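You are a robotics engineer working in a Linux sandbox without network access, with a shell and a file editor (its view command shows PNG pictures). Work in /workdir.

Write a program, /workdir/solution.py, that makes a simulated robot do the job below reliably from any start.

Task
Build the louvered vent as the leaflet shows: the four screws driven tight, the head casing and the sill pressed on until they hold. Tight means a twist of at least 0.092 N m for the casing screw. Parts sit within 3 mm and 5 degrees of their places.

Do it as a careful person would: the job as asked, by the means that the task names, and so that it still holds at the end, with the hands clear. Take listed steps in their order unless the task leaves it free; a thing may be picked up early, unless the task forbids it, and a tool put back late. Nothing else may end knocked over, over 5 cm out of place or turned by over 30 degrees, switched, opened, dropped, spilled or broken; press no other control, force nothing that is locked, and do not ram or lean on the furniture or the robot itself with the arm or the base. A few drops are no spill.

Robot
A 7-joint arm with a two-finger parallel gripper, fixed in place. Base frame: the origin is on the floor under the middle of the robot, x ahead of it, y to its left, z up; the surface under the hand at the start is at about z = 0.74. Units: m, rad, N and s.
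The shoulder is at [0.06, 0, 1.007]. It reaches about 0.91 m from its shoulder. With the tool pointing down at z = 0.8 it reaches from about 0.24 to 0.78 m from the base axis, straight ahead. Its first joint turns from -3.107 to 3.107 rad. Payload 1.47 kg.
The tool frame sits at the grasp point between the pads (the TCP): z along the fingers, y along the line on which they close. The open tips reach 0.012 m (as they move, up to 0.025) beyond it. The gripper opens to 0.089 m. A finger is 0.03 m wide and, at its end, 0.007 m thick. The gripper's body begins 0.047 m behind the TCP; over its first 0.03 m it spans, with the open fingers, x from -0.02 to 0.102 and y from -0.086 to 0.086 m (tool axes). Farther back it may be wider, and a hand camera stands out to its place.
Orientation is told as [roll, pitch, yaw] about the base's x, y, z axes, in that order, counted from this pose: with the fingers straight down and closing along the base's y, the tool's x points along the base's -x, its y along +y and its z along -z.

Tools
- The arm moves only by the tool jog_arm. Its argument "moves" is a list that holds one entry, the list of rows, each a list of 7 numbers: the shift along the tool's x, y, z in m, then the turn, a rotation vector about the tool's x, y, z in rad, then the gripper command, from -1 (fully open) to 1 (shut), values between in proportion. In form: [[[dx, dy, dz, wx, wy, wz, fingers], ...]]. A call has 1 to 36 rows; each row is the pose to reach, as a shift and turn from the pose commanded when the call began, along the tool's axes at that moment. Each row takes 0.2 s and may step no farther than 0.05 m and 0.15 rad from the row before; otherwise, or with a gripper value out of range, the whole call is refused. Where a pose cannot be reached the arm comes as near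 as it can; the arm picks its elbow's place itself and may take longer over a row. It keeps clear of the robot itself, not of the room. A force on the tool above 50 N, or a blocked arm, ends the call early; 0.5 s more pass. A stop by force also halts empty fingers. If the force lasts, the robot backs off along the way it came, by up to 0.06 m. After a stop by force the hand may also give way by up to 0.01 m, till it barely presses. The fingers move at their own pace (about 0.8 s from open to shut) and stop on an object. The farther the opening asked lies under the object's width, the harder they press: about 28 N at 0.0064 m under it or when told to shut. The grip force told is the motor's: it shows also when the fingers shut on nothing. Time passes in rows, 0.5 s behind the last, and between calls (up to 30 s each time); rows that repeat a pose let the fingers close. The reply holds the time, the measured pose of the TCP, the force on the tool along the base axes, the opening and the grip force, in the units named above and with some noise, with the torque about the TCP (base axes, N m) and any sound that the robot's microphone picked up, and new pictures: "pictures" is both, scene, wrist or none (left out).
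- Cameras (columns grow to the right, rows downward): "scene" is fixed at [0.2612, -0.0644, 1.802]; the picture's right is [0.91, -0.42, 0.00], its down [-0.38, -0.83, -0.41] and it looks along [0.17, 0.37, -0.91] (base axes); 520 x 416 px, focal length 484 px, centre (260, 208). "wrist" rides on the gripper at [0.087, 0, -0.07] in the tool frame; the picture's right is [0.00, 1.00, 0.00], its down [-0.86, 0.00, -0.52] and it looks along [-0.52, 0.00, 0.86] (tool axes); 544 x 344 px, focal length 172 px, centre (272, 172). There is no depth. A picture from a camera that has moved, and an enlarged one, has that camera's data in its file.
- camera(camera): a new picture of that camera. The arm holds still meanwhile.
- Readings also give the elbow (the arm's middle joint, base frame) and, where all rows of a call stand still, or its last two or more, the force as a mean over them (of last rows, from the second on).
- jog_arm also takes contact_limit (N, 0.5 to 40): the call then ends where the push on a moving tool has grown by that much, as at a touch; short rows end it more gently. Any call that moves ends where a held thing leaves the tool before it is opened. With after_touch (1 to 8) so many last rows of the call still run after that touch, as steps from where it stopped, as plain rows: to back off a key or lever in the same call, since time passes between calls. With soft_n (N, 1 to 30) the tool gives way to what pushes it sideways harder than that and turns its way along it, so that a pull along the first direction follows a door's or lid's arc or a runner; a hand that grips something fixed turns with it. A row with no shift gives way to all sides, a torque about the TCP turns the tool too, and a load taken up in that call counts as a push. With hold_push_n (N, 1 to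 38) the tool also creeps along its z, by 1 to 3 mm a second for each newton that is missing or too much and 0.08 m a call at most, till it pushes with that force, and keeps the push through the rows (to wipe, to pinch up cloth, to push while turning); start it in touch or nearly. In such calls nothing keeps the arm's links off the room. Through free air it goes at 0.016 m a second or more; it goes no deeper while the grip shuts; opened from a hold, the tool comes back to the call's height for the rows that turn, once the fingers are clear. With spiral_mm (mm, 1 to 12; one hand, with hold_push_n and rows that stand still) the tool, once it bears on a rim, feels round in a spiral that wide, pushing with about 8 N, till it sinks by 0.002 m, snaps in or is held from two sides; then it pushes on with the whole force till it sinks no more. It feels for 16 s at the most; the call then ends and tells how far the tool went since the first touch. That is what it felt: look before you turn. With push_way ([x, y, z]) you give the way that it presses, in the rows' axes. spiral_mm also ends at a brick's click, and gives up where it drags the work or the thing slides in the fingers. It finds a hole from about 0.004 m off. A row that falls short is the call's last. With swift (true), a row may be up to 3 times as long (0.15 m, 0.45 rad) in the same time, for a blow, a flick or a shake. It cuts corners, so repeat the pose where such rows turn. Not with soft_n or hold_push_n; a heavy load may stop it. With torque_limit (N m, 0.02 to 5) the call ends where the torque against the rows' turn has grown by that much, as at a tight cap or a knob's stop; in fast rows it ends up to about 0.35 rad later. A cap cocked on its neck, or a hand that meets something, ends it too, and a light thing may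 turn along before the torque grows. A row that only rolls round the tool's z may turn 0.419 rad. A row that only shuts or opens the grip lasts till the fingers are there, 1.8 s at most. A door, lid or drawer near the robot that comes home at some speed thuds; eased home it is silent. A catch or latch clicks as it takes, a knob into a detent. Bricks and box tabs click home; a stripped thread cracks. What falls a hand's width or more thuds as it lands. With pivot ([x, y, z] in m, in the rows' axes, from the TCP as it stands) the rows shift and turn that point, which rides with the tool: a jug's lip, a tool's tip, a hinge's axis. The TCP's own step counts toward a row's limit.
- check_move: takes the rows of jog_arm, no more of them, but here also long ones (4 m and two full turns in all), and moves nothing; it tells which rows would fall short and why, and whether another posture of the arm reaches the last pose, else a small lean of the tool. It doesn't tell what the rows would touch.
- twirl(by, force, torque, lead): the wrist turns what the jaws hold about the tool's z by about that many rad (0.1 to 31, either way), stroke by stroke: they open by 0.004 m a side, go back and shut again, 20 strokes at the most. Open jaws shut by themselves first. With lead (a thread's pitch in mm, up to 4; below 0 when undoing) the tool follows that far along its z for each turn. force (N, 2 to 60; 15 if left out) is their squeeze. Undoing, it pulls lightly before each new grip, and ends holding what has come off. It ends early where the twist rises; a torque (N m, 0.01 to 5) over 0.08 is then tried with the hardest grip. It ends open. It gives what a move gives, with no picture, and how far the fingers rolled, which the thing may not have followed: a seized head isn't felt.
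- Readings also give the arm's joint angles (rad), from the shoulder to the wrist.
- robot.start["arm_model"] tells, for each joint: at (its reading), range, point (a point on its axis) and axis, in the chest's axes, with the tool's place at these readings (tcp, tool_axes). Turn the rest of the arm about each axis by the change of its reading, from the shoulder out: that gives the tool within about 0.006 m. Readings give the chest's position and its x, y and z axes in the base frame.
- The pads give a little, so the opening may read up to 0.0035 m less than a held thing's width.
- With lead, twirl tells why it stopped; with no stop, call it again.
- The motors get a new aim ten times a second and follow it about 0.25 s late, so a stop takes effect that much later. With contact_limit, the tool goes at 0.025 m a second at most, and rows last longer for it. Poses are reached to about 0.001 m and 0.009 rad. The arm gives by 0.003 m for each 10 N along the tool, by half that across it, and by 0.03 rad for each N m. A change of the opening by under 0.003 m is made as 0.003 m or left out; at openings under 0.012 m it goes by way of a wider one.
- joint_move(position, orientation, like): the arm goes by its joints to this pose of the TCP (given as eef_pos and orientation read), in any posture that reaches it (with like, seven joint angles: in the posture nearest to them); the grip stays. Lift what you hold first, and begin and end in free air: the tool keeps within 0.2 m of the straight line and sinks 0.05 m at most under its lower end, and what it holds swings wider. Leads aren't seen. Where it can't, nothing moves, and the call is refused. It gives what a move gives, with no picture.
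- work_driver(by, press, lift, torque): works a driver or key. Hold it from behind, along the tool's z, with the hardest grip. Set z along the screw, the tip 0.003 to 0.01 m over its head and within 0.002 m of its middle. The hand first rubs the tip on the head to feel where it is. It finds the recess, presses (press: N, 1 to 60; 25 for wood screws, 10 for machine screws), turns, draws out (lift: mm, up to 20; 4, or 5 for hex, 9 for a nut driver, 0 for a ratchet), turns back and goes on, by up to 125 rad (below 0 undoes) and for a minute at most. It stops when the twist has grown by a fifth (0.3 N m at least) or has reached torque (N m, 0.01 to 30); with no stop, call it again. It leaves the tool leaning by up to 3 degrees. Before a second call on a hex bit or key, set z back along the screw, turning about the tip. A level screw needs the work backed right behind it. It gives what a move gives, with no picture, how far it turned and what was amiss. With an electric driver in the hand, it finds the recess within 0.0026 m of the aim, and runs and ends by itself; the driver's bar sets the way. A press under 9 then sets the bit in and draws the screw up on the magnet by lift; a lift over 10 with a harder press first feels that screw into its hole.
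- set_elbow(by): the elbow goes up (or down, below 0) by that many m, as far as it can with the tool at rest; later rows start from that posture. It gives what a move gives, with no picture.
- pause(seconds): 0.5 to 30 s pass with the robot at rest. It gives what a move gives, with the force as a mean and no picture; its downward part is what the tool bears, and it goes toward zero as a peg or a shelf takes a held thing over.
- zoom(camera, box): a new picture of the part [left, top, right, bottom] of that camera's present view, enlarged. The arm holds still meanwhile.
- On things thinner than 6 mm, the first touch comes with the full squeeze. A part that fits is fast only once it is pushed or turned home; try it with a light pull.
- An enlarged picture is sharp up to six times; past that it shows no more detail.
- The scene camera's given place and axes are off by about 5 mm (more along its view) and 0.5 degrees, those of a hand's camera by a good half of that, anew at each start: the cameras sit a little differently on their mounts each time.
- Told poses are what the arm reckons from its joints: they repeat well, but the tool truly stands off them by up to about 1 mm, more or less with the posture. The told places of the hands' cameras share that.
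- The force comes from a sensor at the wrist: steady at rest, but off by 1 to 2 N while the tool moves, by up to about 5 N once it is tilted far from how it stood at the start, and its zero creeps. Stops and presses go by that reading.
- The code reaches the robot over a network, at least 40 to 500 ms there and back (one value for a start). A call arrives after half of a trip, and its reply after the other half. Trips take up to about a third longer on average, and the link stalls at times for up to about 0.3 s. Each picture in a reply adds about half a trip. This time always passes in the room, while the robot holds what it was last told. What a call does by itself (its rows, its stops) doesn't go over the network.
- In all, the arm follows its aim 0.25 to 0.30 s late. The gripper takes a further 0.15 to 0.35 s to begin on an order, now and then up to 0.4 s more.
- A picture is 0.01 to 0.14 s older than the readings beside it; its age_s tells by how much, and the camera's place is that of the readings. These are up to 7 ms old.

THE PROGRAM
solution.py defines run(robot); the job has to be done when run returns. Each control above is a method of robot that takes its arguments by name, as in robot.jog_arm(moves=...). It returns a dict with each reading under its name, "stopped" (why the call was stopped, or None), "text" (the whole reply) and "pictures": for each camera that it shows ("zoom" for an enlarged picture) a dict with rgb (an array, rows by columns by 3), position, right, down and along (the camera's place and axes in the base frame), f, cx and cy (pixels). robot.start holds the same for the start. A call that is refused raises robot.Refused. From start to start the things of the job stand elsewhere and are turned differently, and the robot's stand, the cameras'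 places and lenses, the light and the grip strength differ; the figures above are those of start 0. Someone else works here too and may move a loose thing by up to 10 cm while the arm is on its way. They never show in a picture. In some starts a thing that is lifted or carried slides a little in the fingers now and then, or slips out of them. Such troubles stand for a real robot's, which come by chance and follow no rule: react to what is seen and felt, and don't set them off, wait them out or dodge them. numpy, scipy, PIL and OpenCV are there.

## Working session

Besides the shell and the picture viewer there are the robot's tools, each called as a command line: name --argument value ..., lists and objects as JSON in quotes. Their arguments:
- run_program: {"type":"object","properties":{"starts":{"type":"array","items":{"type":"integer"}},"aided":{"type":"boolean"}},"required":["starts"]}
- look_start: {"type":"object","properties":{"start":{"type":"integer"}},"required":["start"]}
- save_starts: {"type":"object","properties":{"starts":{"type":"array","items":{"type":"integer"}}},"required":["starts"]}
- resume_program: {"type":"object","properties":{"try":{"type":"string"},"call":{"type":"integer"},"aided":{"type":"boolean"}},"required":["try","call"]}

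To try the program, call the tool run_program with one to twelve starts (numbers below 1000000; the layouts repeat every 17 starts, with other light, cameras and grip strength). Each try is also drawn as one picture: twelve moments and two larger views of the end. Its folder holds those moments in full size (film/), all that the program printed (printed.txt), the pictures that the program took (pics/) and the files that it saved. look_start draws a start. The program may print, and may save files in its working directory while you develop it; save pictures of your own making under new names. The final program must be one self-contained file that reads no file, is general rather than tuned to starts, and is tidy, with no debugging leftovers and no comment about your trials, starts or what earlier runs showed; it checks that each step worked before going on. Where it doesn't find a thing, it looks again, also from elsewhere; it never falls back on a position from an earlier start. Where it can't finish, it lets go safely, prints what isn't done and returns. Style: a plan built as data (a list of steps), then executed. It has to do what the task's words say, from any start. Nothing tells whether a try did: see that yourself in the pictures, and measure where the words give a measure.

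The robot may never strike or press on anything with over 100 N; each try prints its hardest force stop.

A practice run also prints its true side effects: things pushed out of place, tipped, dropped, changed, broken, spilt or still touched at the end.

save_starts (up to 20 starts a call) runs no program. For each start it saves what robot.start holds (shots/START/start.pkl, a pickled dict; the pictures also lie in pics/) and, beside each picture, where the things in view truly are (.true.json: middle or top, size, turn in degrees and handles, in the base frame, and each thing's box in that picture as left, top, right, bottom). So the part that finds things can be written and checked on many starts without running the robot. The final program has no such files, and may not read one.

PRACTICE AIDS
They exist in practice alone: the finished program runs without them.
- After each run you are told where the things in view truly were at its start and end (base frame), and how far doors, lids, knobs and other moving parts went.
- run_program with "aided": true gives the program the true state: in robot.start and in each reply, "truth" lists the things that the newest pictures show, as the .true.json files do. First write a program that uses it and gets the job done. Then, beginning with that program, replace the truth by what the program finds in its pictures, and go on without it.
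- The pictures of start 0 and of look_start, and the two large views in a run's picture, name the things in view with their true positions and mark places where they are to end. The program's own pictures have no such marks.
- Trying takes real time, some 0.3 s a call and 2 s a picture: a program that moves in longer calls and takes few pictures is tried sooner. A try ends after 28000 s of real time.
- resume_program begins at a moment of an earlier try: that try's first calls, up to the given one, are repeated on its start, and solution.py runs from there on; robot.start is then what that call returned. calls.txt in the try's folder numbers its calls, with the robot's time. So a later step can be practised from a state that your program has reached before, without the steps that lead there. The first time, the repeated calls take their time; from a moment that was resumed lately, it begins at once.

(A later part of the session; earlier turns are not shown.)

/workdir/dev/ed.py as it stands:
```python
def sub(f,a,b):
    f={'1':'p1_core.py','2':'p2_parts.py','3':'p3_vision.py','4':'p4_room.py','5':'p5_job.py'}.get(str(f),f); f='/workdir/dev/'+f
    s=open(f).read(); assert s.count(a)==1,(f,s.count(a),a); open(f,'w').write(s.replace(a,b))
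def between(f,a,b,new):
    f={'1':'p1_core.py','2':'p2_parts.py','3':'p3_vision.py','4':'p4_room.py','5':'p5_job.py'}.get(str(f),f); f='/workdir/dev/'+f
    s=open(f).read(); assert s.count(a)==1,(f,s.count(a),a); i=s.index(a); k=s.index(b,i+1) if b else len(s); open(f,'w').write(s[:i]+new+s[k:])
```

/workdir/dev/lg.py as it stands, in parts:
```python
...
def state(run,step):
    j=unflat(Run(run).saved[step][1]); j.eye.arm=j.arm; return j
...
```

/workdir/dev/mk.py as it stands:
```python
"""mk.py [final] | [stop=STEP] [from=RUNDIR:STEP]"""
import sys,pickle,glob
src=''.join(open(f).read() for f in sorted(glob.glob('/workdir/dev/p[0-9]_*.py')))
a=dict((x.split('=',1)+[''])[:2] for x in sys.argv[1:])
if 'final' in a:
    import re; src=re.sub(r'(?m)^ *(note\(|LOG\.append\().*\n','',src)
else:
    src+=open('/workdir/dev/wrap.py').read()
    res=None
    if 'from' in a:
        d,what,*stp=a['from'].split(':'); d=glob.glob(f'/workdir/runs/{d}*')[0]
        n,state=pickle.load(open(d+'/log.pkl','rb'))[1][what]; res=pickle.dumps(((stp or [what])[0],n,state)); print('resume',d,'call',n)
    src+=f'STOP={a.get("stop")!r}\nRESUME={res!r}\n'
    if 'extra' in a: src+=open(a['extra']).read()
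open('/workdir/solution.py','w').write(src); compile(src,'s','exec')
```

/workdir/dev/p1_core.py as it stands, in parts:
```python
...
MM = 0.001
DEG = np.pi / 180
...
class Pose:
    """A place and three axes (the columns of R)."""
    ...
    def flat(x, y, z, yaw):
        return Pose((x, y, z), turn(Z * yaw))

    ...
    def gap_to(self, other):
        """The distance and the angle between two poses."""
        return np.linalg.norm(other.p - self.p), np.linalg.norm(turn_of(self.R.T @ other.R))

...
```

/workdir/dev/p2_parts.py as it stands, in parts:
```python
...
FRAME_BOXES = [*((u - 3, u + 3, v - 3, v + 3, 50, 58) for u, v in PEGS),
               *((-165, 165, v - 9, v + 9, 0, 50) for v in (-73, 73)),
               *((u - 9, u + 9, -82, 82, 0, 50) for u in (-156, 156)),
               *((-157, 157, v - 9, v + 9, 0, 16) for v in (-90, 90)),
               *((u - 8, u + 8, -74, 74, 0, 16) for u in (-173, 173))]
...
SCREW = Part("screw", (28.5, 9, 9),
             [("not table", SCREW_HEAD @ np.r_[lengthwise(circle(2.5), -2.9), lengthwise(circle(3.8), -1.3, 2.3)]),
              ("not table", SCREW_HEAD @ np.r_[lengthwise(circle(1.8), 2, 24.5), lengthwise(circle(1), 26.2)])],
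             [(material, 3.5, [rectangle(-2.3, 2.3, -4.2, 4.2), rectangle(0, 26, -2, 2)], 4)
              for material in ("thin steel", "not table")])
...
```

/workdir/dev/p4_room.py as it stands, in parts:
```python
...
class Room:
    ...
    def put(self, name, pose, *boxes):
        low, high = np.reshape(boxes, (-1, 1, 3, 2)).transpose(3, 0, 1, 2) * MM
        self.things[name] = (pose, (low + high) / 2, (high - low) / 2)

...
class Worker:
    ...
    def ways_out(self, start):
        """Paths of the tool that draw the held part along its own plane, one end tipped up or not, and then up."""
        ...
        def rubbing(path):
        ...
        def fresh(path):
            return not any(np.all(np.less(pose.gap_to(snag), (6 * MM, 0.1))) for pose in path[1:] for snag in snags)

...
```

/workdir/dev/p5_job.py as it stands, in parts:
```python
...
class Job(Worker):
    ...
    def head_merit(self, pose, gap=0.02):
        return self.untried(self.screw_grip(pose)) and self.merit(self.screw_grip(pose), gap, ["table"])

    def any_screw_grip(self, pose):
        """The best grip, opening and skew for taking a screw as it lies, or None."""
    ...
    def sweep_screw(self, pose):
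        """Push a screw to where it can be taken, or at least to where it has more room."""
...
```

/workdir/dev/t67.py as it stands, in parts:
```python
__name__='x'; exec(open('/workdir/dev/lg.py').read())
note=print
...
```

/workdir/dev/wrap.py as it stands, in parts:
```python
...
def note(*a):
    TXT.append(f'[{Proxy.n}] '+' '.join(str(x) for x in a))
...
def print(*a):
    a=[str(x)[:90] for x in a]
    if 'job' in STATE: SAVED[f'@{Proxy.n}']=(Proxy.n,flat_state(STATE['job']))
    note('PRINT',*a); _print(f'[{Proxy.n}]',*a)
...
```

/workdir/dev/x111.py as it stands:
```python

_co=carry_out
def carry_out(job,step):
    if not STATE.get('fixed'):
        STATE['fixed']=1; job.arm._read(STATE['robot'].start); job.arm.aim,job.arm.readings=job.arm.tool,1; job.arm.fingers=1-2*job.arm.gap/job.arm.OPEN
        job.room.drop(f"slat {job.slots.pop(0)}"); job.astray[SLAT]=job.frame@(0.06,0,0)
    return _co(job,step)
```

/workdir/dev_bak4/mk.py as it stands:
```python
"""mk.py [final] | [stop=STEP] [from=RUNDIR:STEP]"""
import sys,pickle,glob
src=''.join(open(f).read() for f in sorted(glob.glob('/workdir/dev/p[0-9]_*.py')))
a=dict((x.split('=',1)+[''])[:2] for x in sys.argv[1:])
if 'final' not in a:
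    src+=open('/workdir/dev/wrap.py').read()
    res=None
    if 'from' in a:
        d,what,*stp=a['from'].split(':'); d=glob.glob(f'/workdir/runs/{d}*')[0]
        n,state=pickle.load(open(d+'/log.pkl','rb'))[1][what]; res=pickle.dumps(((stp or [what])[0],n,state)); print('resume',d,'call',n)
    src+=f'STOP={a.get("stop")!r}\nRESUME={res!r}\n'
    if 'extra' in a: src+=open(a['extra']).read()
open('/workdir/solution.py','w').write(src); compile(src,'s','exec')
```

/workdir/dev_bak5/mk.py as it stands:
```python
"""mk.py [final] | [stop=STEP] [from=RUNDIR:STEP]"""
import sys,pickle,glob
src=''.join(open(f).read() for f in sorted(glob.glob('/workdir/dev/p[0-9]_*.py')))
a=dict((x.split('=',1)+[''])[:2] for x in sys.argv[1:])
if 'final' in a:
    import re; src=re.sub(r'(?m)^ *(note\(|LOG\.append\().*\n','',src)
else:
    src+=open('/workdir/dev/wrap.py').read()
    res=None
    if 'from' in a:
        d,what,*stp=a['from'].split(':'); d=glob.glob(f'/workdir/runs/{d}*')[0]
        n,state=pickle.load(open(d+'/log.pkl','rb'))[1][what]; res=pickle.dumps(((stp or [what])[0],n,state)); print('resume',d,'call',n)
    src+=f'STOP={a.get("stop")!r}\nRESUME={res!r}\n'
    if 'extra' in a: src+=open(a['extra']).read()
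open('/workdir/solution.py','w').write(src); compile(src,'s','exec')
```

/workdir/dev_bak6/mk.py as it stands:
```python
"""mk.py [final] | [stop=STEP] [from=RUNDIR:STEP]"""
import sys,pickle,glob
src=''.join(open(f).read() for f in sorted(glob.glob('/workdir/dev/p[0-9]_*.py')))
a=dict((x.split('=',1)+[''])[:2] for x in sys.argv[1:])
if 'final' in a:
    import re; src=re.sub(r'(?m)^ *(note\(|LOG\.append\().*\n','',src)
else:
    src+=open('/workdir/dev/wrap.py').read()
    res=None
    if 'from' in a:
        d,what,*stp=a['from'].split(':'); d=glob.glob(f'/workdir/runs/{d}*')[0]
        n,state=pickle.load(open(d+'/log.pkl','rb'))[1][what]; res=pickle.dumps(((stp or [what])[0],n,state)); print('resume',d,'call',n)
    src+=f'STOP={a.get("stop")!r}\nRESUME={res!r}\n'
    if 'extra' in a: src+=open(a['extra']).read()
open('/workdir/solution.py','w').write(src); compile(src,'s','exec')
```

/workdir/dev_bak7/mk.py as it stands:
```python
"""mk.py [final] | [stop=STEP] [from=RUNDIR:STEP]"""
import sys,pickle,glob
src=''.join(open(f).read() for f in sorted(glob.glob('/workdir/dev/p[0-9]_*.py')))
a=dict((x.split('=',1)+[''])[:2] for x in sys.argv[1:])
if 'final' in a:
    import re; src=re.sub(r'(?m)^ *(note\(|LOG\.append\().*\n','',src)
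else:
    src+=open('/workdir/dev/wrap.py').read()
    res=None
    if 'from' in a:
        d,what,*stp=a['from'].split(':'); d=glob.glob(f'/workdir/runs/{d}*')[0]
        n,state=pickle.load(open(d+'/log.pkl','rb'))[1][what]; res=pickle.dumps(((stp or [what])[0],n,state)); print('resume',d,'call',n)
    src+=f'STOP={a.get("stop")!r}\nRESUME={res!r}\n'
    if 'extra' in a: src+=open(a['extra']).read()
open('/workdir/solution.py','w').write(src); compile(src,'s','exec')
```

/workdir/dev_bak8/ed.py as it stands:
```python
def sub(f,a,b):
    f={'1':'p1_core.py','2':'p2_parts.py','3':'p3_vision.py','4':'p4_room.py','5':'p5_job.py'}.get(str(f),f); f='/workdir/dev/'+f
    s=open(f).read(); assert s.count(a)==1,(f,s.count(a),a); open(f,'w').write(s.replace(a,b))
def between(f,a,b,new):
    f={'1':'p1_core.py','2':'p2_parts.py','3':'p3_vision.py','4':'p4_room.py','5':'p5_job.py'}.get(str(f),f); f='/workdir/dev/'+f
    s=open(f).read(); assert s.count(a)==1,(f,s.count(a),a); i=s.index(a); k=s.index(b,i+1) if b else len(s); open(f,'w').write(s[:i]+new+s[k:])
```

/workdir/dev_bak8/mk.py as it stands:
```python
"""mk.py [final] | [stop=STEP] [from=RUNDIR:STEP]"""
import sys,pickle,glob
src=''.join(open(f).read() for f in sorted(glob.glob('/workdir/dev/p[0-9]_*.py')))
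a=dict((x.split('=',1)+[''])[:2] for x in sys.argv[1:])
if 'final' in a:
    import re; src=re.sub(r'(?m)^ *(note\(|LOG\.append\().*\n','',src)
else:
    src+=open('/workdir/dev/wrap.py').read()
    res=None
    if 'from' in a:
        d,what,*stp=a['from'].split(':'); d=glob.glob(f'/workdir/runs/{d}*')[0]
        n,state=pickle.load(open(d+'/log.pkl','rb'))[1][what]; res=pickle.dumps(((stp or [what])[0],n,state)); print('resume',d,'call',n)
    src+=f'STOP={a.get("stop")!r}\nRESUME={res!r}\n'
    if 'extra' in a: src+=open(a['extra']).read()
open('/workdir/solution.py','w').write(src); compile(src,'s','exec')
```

```bash
cd /workdir && sed 's/jog_arm {.*} stop: stopped in//; s/ q \[.*//; s/array(//g; s/np.float64//g' runs/096_start111/log.txt | grep -v "^ \[\|FITS\|UNWIND\|touch" | cut -c1-150 | head -60
```

```text
[121] == slat 5 t 467.1
[136]    SURVEY slat 1.079647321621118 0.9420482138540773 [55.5 -2.   4.3] [[ 0.9 -0.   0.5]
[136]    GRIP 0.525 0.067 [-0.3  0.2 -0.9] [-6.2 21.4 29. ] (8, 0.024)
[139]    feel short -0.2 tcp [49.9  1.2 25.6]
[140]    shut slat True 58.0 tool z [-30.  16. -94.]
[140]    draw out [([19.3,  5.3, -0.2]), (0.0)), ([19.3,  5.3, 74.8]), (0.0))] [-0.1  0.6  2.4]
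[141]    feel short 14.4 tcp [55.7  2.7 25.9]
[142]    feel short 1.2 tcp [51.6  1.2 26. ]
[142]    draw out [([-8.9, -2.4, 18.8]), (0.3)), ([18.8,  5.2, 27.4]), (0.3)), ([ 18.8,   5.2, 102.4]), (0.3))] [ 0.  -0.6  2.2]
[143]    feel short 14.4 tcp [49.  -0.9 32.1]
[144]    feel short 0.7 tcp [51.9  0.7 27.3]
[144]    draw out [([-8.7,  5. , 18.3]), (0.3)), ([ 49.4, -28.1,  38.9]), (0.3)), ([ 49.4, -28.1, 113.9]), (0.3))] [ 0.1  0.4 -0.7]
[145]    feel short 13.0 tcp [50.2  1.5 34.6]
[146]    feel short 0.5 tcp [53.4 -0.2 28.3]
[146]    draw out [([17.4, -9.9, -0. ]), (0.0)), ([17.4, -9.9, 75. ]), (0.0))] [ 0.1  0.4 -0.4]
[147]    feel short 15.8 tcp [54.1 -0.6 28.2]
[148]    feel short 0.6 tcp [50.8  0.9 27.7]
[148]    draw out [([ 20.7, -11.8,  35.9]), (0.55)), ([-1.5,  0.9, 51.6]), (0.55)), ([ -1.5,   0.9, 126.6]), (0.55))] [ 0.2  0.3 -0.6]
[149]    feel short 26.0 tcp [58.4 -3.1 40.1]
[150]    feel short 0.6 tcp [50.1  0.9 26.5]
[150]    draw out [([0., 0., 3.]), (0.0)), ([ 0.,  0., 78.]), (0.0))] [-0.1  1.2  2.5]
[151]    feel short 1.1 tcp [50.3  1.5 27.5]
[152]    feel short 62.2 tcp [51.3  1.4 41.5]
[153]    feel short -0.3 tcp [50.6  2.  28.5]
[153]    draw out [([-18.9,  10.8,  29.2]), (0.55)), ([ 33. , -18.8,  65.7]), (0.55)), ([ 33. , -18.8, 140.7]), (0.55))] [0.1 0.2 0.5]
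[154]    feel short 33.2 tcp [48.8  2.7 31.2]
[155]    feel short 0.4 tcp [50.2  1.6 29.1]
[155]    draw out [([  5.8, -21.1,  34.9]), (0.55)), ([-1. ,  3.7, 50.4]), (0.55)), ([ -1. ,   3.7, 125.4]), (0.55))] [ 0.4  0.3 -0.4]
[156]    feel short 30.5 tcp [50.9 -3.7 38.2]
[157]    feel short 0.3 tcp [51.   1.5 29.1]
[158]    feel short 0.5 tcp [51.3  1.1 26.2]
[160] PRINT slat 5: the part is caught where it lies
[175]    SURVEY slat 1.0828887558501104 0.9180645680526378 [56.  -2.6  4.3] [[ 0.9  0.  -0.5]
[175]    GRIP 0.625 0.067 [ 0.3 -0.2 -0.9] [26.2 21.4 29. ] (8, 0.024)
[178]    feel short 7.1 tcp [ 77.7 -14.5  32.8]
[179] PRINT slat 5: the fingers missed the slat
[192]    SURVEY slat 1.0908431196522106 0.939406367787968 [55.9 -2.5  3.7] [[ 0.9 -0.   0.5]
[192] PRINT slat 5: no way to take or shift the slat
[207]    SURVEY slat 1.0741618044527637 0.9549503930088314 [55.9 -2.5  4.1] [[-0.9  0.   0.5]
[207]    GRIP 0.525 0.067 [-0.3  0.2 -0.9] [-6.2 21.4 29. ] (8, 0.024)
[210]    feel short -0.2 tcp [50.9  1.  25.2]
[211]    shut slat True 58.0 tool z [-30.  15. -94.]
[211]    draw out [([19.3,  5.3, -0.3]), (0.0)), ([19.3,  5.3, 74.7]), (0.0))] [ 0.4 -0.3  3.1]
[212]    feel short 20.7 tcp [49.9  1.2 26.1]
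[213]    feel short -0.6 tcp [50.8  1.5 26.1]
[213]    draw out [([-8.8, -2.4, 18.9]), (0.3)), ([19. ,  5.2, 27.4]), (0.3)), ([ 19. ,   5.2, 102.4]), (0.3))] [-0.2  0.2  2.9]
[214]    feel short 13.3 tcp [48.6 -0.9 32.8]
[215]    feel short 1.1 tcp [51.6  1.  27.2]
[215]    draw out [([-8.7,  5. , 18.4]), (0.3)), ([ 49.3, -28.2,  39.1]), (0.3)), ([ 49.3, -28.2, 114.1]), (0.3))] [-0.1  0.1  0.3]
[216]    feel short 12.2 tcp [49.7  2.5 34.5]
[217]    feel short -0.3 tcp [53.8  0.8 26.7]
[217]    draw out [([17.4, -9.9, -0. ]), (0.0)), ([17.4, -9.9, 75. ]), (0.0))] [0.2 0.2 0.5]
[218]    feel short 13.1 tcp [57.4 -1.4 26.7]
[219]    feel short 0.6 tcp [51.4  0.8 26.7]
[219]    draw out [([ 20.6, -11.8,  35.7]), (0.55)), ([-1.6,  0.9, 51.4]), (0.55)), ([ -1.6,   0.9, 126.4]), (0.55))] [-0.1  0.1  0.5]
[220]    feel short -0.8 tcp [71.3 -9.7 62.5]
[221]    feel short 9.0 tcp [55.9 -2.4 72.6]
[222]    feel short 2.1 tcp [ 70.5 -10.6  64. ]
[222]    draw out [([0., 0., 3.]), (0.0)), ([ 0.,  0., 78.]), (0.0))] [0.1 0.  1.8]
[223]    feel short -0.9 tcp [ 71.6 -11.4  64.8]
```

```bash
cd /workdir/dev && cat > e_.py <<'EOF'
from ed import *
between(4,"""        def fresh(path):""","""                strain = max(0""",'''        def fresh(path):
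            return not any(np.all(np.less(pose.gap_to(snag), (6 * MM, 0.1))) for pose in path[1:] for snag in snags)

        trail, snags, bearable = [self.arm.aim], [], np.inf
        while len(snags) < 8:
            path = min(filter(fresh, self.ways_out(trail[-1])), key=rubbing, default=None)
            if path is None or rubbing(path) > bearable:
                break
            bearable = min(bearable, rubbing(path) + 0.15)
            note("   draw out", [(self.frame.R.T @ (p.p - trail[-1].p) * 1000, round(trail[-1].gap_to(p)[1], 2)) for p in path[1:]], rubbing(path), self.arm.force - unloaded)
            for goal in path[1:]:
''')
EOF
python3 e_.py; sed -n '/def ways_out/,/def gauge/p' p4_room.py; python3 mk.py "from=092_start111:slat 5" "stop=slat 6" extra=x111.py
```

```text
    def ways_out(self, start):
        """Paths of the tool that draw the held part along its own plane, one end tipped up or not, and then up."""
        pose = start @ self.hold
        body, paths = pose @ self.part.corners, [[start + 3 * MM * Z]]
        for way in [pose.R @ unit(way) for way in product((-1, 0, 1), [0], (-1, 0, 1)) if any(way)]:
            if way[2] > -0.2:
                paths += [[start + far * way] for far in (0.02, 0.045, 0.075, 0.11)]
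            if abs(way[2]) < 0.4:
                heel = Pose(body[np.argmin(body @ (way + 0.1 * Z))])
                for tip in (turn(angle * unit(np.cross(way, Z))) for angle in (0.3, 0.55)):
                    tipped = heel @ Pose(2 * MM * Z, tip) @ heel.inv() @ start
                    paths += [[tipped, tipped + far * tip @ way] for far in (0.03, 0.07)]
        paths = [[start, *path, path[-1] + 0.075 * Z] for path in paths]
        return [path for path in paths if all(self.arm.model.posture(pose) is not None for pose in path[1:])]

    def draw_out(self, unloaded):
        """Lift the held part clear of what it lies among. A snag is not forced."""
        hand = hand_spheres(self.arm.gap)
        points = np.r_[self.hold @ self.part.grid(7 * MM), hand[:, :3]]
        radii = np.r_[np.zeros(len(points) - len(hand)), hand[:, 3]]

        def rubbing(path):
            total = 0.0
            for first, last in pairwise(path):
                distance, angle = first.gap_to(last)
                for share in np.linspace(1, 0, 1 + int((distance + angle / 20) / 0.006), endpoint=False):
                    apart = self.room.distances(first.toward(last, share) @ points, ["litter", "leaflet"])
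                    total += np.maximum(0, radii - apart).sum()
                total += distance / 2 + angle / 10
            return total

        def fresh(path):
            return not any(np.all(np.less(pose.gap_to(snag), (6 * MM, 0.1))) for pose in path[1:] for snag in snags)

        trail, snags, bearable = [self.arm.aim], [], np.inf
        while len(snags) < 8:
            path = min(filter(fresh, self.ways_out(trail[-1])), key=rubbing, default=None)
            if path is None or rubbing(path) > bearable:
                break
            bearable = min(bearable, rubbing(path) + 0.15)
            note("   draw out", [(self.frame.R.T @ (p.p - trail[-1].p) * 1000, round(trail[-1].gap_to(p)[1], 2)) for p in path[1:]], rubbing(path), self.arm.force - unloaded)
            for goal in path[1:]:
                strain = max(0, (self.arm.force - unloaded) @ unit(goal.p - self.arm.aim.p))
                if self.feel(goal, 3.5 + strain) > 3 * MM:
                    snags.append(goal)
                    self.feel(trail[-1] + 0.1 * MM * Z)
                    break
                trail.append(goal)
            else:
                return
        for back in trail[-2::-1]:
            self.feel(back)
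        self.let_go(self.grip_gap + 9 * MM)
        self.glide(self.arm.aim - 0.04 * self.arm.aim.z)
        raise Trouble("the part is caught where it lies")

    def gauge(self, place):
resume /workdir/runs/092_start111 call 121
```

resume_program --try "091_start111" --call 210

```text
start 111: the program ran to its end; ended at 723 s after 92 calls; force stops 0; side effects: none; picture: runs/097_start111/film.png
truly, at the start (base frame, m): louver slat middle [0.378, 0.15, 0.774], turned 0.0 degrees; louver slat middle [0.406, 0.15, 0.774], turned 0.0 degrees; louver slat middle [0.434, 0.15, 0.774], turned 0.0 degrees; louver slat middle [0.462, 0.15, 0.774], turned 0.0 degrees; louver slat middle [0.49, 0.15, 0.774], turned 0.0 degrees; louver slat middle [0.518, 0.15, 0.774], turned 0.0 degrees; louver slat middle [0.546, 0.15, 0.774], turned 0.0 degrees; louver slat middle [0.574, 0.15, 0.774], turned 0.0 degrees; louver slat middle [0.602, 0.15, 0.774], turned 0.0 degrees; side casing middle [0.346, -0.115, 0.746], turned -91.0 degrees; side casing middle [0.409, -0.129, 0.746], turned -87.0 degrees; head casing middle [0.43, -0.404, 0.755], turned -90.0 degrees; dark sill middle [0.402, -0.501, 0.753], turned 92.0 degrees; casing screw middle [0.348, -0.312, 0.743], turned -171.0 degrees; electric cross screwdriver middle [0.618, -0.418, 0.899], turned -88.0 degrees; way bar (green end pushed in: it drives in; red: o middle [0.613, -0.418, 0.848], slid to 0.005 (shut -0.005, open 0.005)
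truly, at the end (base frame, m): louver slat middle [0.378, 0.15, 0.774], turned 0.0 degrees; louver slat middle [0.406, 0.15, 0.774], turned 0.0 degrees; louver slat middle [0.434, 0.15, 0.774], turned 0.0 degrees; louver slat middle [0.462, 0.15, 0.774], turned 0.0 degrees; louver slat middle [0.556, -0.261, 0.767], turned -90.0 degrees; louver slat middle [0.556, -0.149, 0.767], turned -90.0 degrees; louver slat middle [0.555, -0.121, 0.767], turned -90.0 degrees; louver slat middle [0.555, -0.093, 0.767], turned -90.0 degrees; louver slat middle [0.555, -0.065, 0.767], turned -90.0 degrees; side casing middle [0.346, -0.115, 0.746], turned -91.0 degrees; side casing middle [0.409, -0.129, 0.746], turned -87.0 degrees; head casing middle [0.43, -0.404, 0.755], turned -90.0 degrees; dark sill middle [0.402, -0.501, 0.753], turned 92.0 degrees; casing screw middle [0.549, -0.46, 0.743], turned -164.0 degrees; way bar (green end pushed in: it drives in; red: o middle [0.613, -0.418, 0.848], slid to 0.005 (shut -0.005, open 0.005); electric cross screwdriver middle [0.618, -0.418, 0.899], turned -88.0 degrees
truly, parts that move: way bar (green end pushed in: it drives in; red: o slides from -5 (shut) to 5 (open) mm: 5 at the start, 5 to 5 on the way, 5 at the end
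[158] slat 5: the slat does not go into its grooves
[213] exit
```

```bash
cd /workdir && sed 's/jog_arm {.*} stop: stopped in//; s/ q \[.*//; s/array(//g; s/np.float64//g' runs/097_start111/log.txt | grep -v "^ \[\|FITS\|UNWIND\|touch" | cut -c1-160 | head -70
```

```text
[121] == slat 5 t 467.1
[136]    SURVEY slat 1.084074600018031 0.9349679819117273 [55.4 -2.   4.2] [[ 0.9 -0.   0.5]
[136]    GRIP 0.525 0.067 [-0.3  0.2 -0.9] [-6.2 21.4 29. ] (8, 0.024)
[139]    feel short -0.6 tcp [49.9  1.9 25.1]
[140]    shut slat True 58.0 tool z [-30.  16. -94.]
[140]    draw out [([19.3,  5.2, -0.3]), (0.0)), ([19.3,  5.2, 74.7]), (0.0))] 0.14026557896217967 [-0.4  0.1  0.2]
[141]    feel short 0.8 tcp [68.7  6.8 25.7]
[142]    feel short -0.3 tcp [ 69.6   7.  100.6]
[145]    feel short 45.3 tcp [156.1  -6.1 100.8]
[147]    feel short 44.9 tcp [154.9  -6.3 101.4]
[149]    feel short 45.3 tcp [156.2  -9.  100.7]
[151]    feel short 45.2 tcp [156.2  -3.8 100.6]
[153]    feel short 45.4 tcp [157.2  -6.4  99.9]
[155]    feel short 44.9 tcp [155.7 -11.4 100.6]
[157]    feel short 45.5 tcp [156.6  -1.5 100.6]
[158] PRINT slat 5: the slat does not go into its grooves
[161]    feel short 14.2 tcp [-353.6  -15.2   60.6]
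[177]    SURVEY slat 1.4271769328152084 0.8581199698968888 [-397.   -10.9   16.7] [[ 0.  -0.5  0.9]
[177]    DRAG [26.1  0.  14.9] 1.0
[180]    feel short 5.1 tcp [-413.2  -10.6   39.5]
[181]     jog_arm {'hold_push_n': 4} stop:  [] F [-1.4, 6.4, 6.5] M [0.01, 0.12, -0.11] gap 0.0 z 0.794
[196]    SURVEY slat 1.4934709729710314 0.9785355293628568 [-370.7  -11.7   29.5] [[-0.1  0.   1. ]
[196]    GRIP 0.325 0.067 [ 0. -0. -1.] [ 0. 18. 29.] (8, 0.024)
[199]    feel short 0.0 tcp [-371.3  -11.6   47.5]
[200]    shut slat True 58.0 tool z [   3.   -0. -100.]
[200]    draw out [([0., 0., 3.]), (0.0)), ([ 0.,  0., 78.]), (0.0))] 0.03899999999999998 [0.4 0.1 0.8]
[201]    feel short -0.3 tcp [-371.   -11.8   50.8]
[202]    feel short -0.4 tcp [-370.8  -11.7  125.9]
[205]    feel short 0.6 tcp [126.4   0.6  67.1]
[212]    feel short 5.5 tcp [144.    5.4  72.5]
[213] == slat 6 t 722.6
[213] PRINT exit
```

```bash
cd /workdir/dev && nproc && cat > t68.py <<'EOF'
__name__='x'; exec(open('/workdir/dev/lg.py').read())
import multiprocessing as mp
note=lambda *a:None
class Free:
    def __init__(s,m): s.middle=m
    def bears(s,p): return True
    def shows_empty(s,p,r): return np.zeros(len(p),bool)
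    def clearance(s,p,r): return 1.0
class Done(Exception): pass
runs=[d.split('/')[-2] for d in sorted(glob.glob('/workdir/runs/08[24]_start*/log.pkl'))]
def work(seed):
    rng=np.random.default_rng(seed); name=runs[seed%len(runs)]
    try: j=state(name,'stand screw 2')
    except KeyError: return None
    j.room.put('frame',j.frame,*FRAME_BOXES); j.tried=[]; j.part=None
    while True:
        u,v,yaw=rng.uniform(60,460),rng.uniform(-150,150),rng.uniform(-180,180)
        pose=j.frame@Pose.flat(u*MM,v*MM,0,yaw*DEG)
        c=j.room.clearance(pose@SCREW.bulk,0,['table','litter'])
        if 0<c<0.03 and (abs(v)>99 or u>180): break
    out=[]
    got=[]
    real=j.choose
    def choose(*a,**k):
        r=real(*a,**k); got.append(r); raise Done
    for k in range(4):
        j.ground=Free(pose.p)
        if j.head_merit(pose,0.015)>0.3: out.append('head'); break
        if j.any_screw_grip(pose): out.append('grip'); break
        j.choose=choose
        try: j.sweep_screw(pose)
        except Done:
            start,shift,moved=got[-1]; j.tried.append(start)
            if not any(moved): out.append('glance'); break
            out.append('sweep'); pose=pose+np.array(moved)
        except Trouble: out.append('NONE'); break
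    return name,round(u),round(v),round(yaw),round(c*1000),out,round(np.linalg.norm((pose.p-j.arm.model.shoulder)[:2]),2)
import collections
with mp.Pool(4) as p: R=[r for r in p.map(work,range(int(sys.argv[1])),1) if r]
print(collections.Counter(tuple(r[5]) for r in R))
for r in R:
    if r[5][-1] in('NONE','glance','sweep'): print(r)
EOF
OMP_NUM_THREADS=1 OPENBLAS_NUM_THREADS=1 timeout 570 python3 t68.py 160
```

```text
2Traceback (most recent call last):
  File "/workdir/dev/t68.py", line 39, in <module>
    with mp.Pool(4) as p: R=[r for r in p.map(work,range(int(sys.argv[1])),1) if r]
                                        ~~~~~^^^^^^^^^^^^^^^^^^^^^^^^^^^^^^^^
    return self._map_async(func, iterable, mapstar, chunksize).get()
           ~~~~~~~~~~~~~~~~~~~~~~~~~~~~~~~~~~~~~~~~~~~~~~~~~~~~~~~^^
    raise self._value
    put(task)
    ~~~^^^^^^
    self._send_bytes(_ForkingPickler.dumps(obj))
                     ~~~~~~~~~~~~~~~~~~~~~^^^^^
    cls(buf, protocol).dump(obj)
    ~~~~~~~~~~~~~~~~~~~~~~~^^^^^
_pickle.PicklingError: Can't pickle <function work at 0x7f4b6d798b80>: import of module 'x' failed
```

```bash
cd /workdir/dev && sed -i 's/^with mp.Pool(4).*/R=[r for r in map(work,range(int(sys.argv[1]),int(sys.argv[2]))) if r]/' t68.py && sed -i "1s/.*/import sys; A=sys.argv; __name__='x'; exec(open('\/workdir\/dev\/lg.py').read())/" t68.py && export OMP_NUM_THREADS=1 OPENBLAS_NUM_THREADS=1 && (timeout 560 python3 t68.py 0 120 > o1.txt 2>&1 & timeout 560 python3 t68.py 120 240 > o2.txt 2>&1; wait); cat o1.txt o2.txt
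```

```text
(no output)
```

```bash
cd /workdir/dev && python3 - <<'EOF'
s=open('t68.py').read()
s=s[:s.index('R=[r for')]+'''for k in range(int(A[1]),int(A[2])):
    t=time.time(); r=work(k)
    if r: print(r,'%.0f'%(time.time()-t),flush=True)
'''
open('t68.py','w').write(s)
EOF
export OMP_NUM_THREADS=1 OPENBLAS_NUM_THREADS=1 && (timeout 540 python3 t68.py 0 120 > o1.txt 2>&1 & timeout 540 python3 t68.py 120 240 > o2.txt 2>&1; wait); cat o1.txt o2.txt | grep -o "\[.*\]" | sort | uniq -c; cat o1.txt o2.txt | grep "NONE\|glance\|'sweep'\]"
```

```text
     44 ['NONE']
     11 ['glance']
     95 ['grip']
     20 ['head']
      1 ['sweep', 'glance']
     30 ['sweep', 'grip']
      7 ['sweep', 'head']
      1 ['sweep', 'sweep', 'grip']
      1 ['sweep', 'sweep', 'head']
('082_start76', 192, 87, -71, 8, ['glance'], np.float64(0.63)) 17
('082_start79', 278, 121, -8, 0, ['NONE'], np.float64(0.74)) 12
('082_start80', 382, 92, 6, 4, ['glance'], np.float64(0.78)) 12
('082_start81', 210, 146, 48, 14, ['NONE'], np.float64(0.68)) 13
('082_start82', 427, 39, 5, 9, ['NONE'], np.float64(0.85)) 10
('082_start84', 371, 65, 150, 2, ['NONE'], np.float64(0.78)) 13
('084_start87', 439, 127, 137, 8, ['NONE'], np.float64(0.89)) 10
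('084_start94', 228, 128, -81, 6, ['NONE'], np.float64(0.73)) 13
('082_start79', 401, 115, 96, 0, ['NONE'], np.float64(0.81)) 11
('082_start85', 446, 123, 64, 13, ['glance'], np.float64(0.84)) 11
('084_start95', 436, 128, 78, 22, ['NONE'], np.float64(0.82)) 10
('084_start97', 309, 130, -149, 27, ['NONE'], np.float64(0.77)) 13
('084_start98', 362, 136, 160, 29, ['NONE'], np.float64(0.72)) 16
('082_start79', 439, 119, -9, 0, ['NONE'], np.float64(0.83)) 11
('082_start80', 372, 119, 74, 19, ['NONE'], np.float64(0.79)) 11
('084_start87', 447, 147, -38, 12, ['NONE'], np.float64(0.91)) 10
('084_start88', 210, 82, 62, 12, ['glance'], np.float64(0.72)) 12
('084_start89', 265, 112, 118, 23, ['NONE'], np.float64(0.7)) 14
('082_start78', 431, 134, 132, 24, ['NONE'], np.float64(0.82)) 9
('082_start79', 383, 146, 66, 0, ['NONE'], np.float64(0.82)) 9
('082_start81', 228, 125, 7, 0, ['NONE'], np.float64(0.66)) 15
('084_start97', 286, 116, -70, 3, ['NONE'], np.float64(0.74)) 12
('082_start77', 437, 105, -154, 6, ['NONE'], np.float64(0.84)) 10
('082_start79', 376, 123, 68, 0, ['NONE'], np.float64(0.8)) 11
('082_start80', 396, 95, 60, 17, ['glance'], np.float64(0.79)) 12
('082_start84', 315, 147, -145, 2, ['NONE'], np.float64(0.83)) 10
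('082_start79', 374, 86, 169, 0, ['NONE'], np.float64(0.77)) 13
('082_start82', 444, 94, -84, 2, ['NONE'], np.float64(0.91)) 9
('084_start89', 391, 127, -93, 15, ['NONE'], np.float64(0.78)) 12
('084_start90', 197, 143, 42, 2, ['NONE'], np.float64(0.75)) 10
('084_start94', 267, 118, 96, 17, ['NONE'], np.float64(0.74)) 12
('084_start95', 327, 36, 75, 1, ['glance'], np.float64(0.69)) 19
('084_start98', 225, 143, 2, 15, ['NONE'], np.float64(0.68)) 15
('082_start77', 250, 147, -34, 29, ['NONE'], np.float64(0.75)) 12
('082_start78', 456, 85, 48, 3, ['glance'], np.float64(0.8)) 12
('082_start80', 244, 106, -129, 6, ['NONE'], np.float64(0.71)) 13
('082_start82', 454, 57, 145, 4, ['NONE'], np.float64(0.88)) 10
('082_start83', 304, 134, 115, 2, ['NONE'], np.float64(0.71)) 16
('082_start86', 190, -27, 100, 0, ['glance'], np.float64(0.55)) 16
('084_start88', 223, 112, 130, 9, ['NONE'], np.float64(0.75)) 11
('084_start90', 460, 123, -122, 23, ['NONE'], np.float64(0.86)) 11
('084_start97', 394, 122, -141, 4, ['NONE'], np.float64(0.81)) 11
('082_start77', 375, 138, 129, 29, ['NONE'], np.float64(0.82)) 10
('082_start80', 254, -8, 29, 4, ['sweep', 'glance'], np.float64(0.58)) 35
('082_start84', 276, 96, -119, 2, ['glance'], np.float64(0.76)) 15
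('084_start88', 374, 27, -18, 8, ['glance'], np.float64(0.76)) 15
('084_start89', 369, 102, 170, 12, ['NONE'], np.float64(0.75)) 15
('084_start90', 441, 121, 68, 15, ['NONE'], np.float64(0.85)) 10
('084_start94', 434, 112, -117, 12, ['NONE'], np.float64(0.84)) 10
('084_start95', 305, 67, -24, 1, ['NONE'], np.float64(0.7)) 17
('084_start98', 302, 144, 74, 29, ['NONE'], np.float64(0.71)) 16
('082_start79', 446, 129, 119, 0, ['NONE'], np.float64(0.85)) 9
('082_start80', 406, 104, -165, 7, ['glance'], np.float64(0.8)) 11
('084_start88', 447, 119, 39, 17, ['NONE'], np.float64(0.88)) 9
('082_start77', 206, 117, 63, 11, ['NONE'], np.float64(0.71)) 12
('082_start79', 294, 143, 126, 1, ['NONE'], np.float64(0.77)) 12
```

```bash
cd /workdir/dev && python3 mk.py
```

```text
(no output)
```

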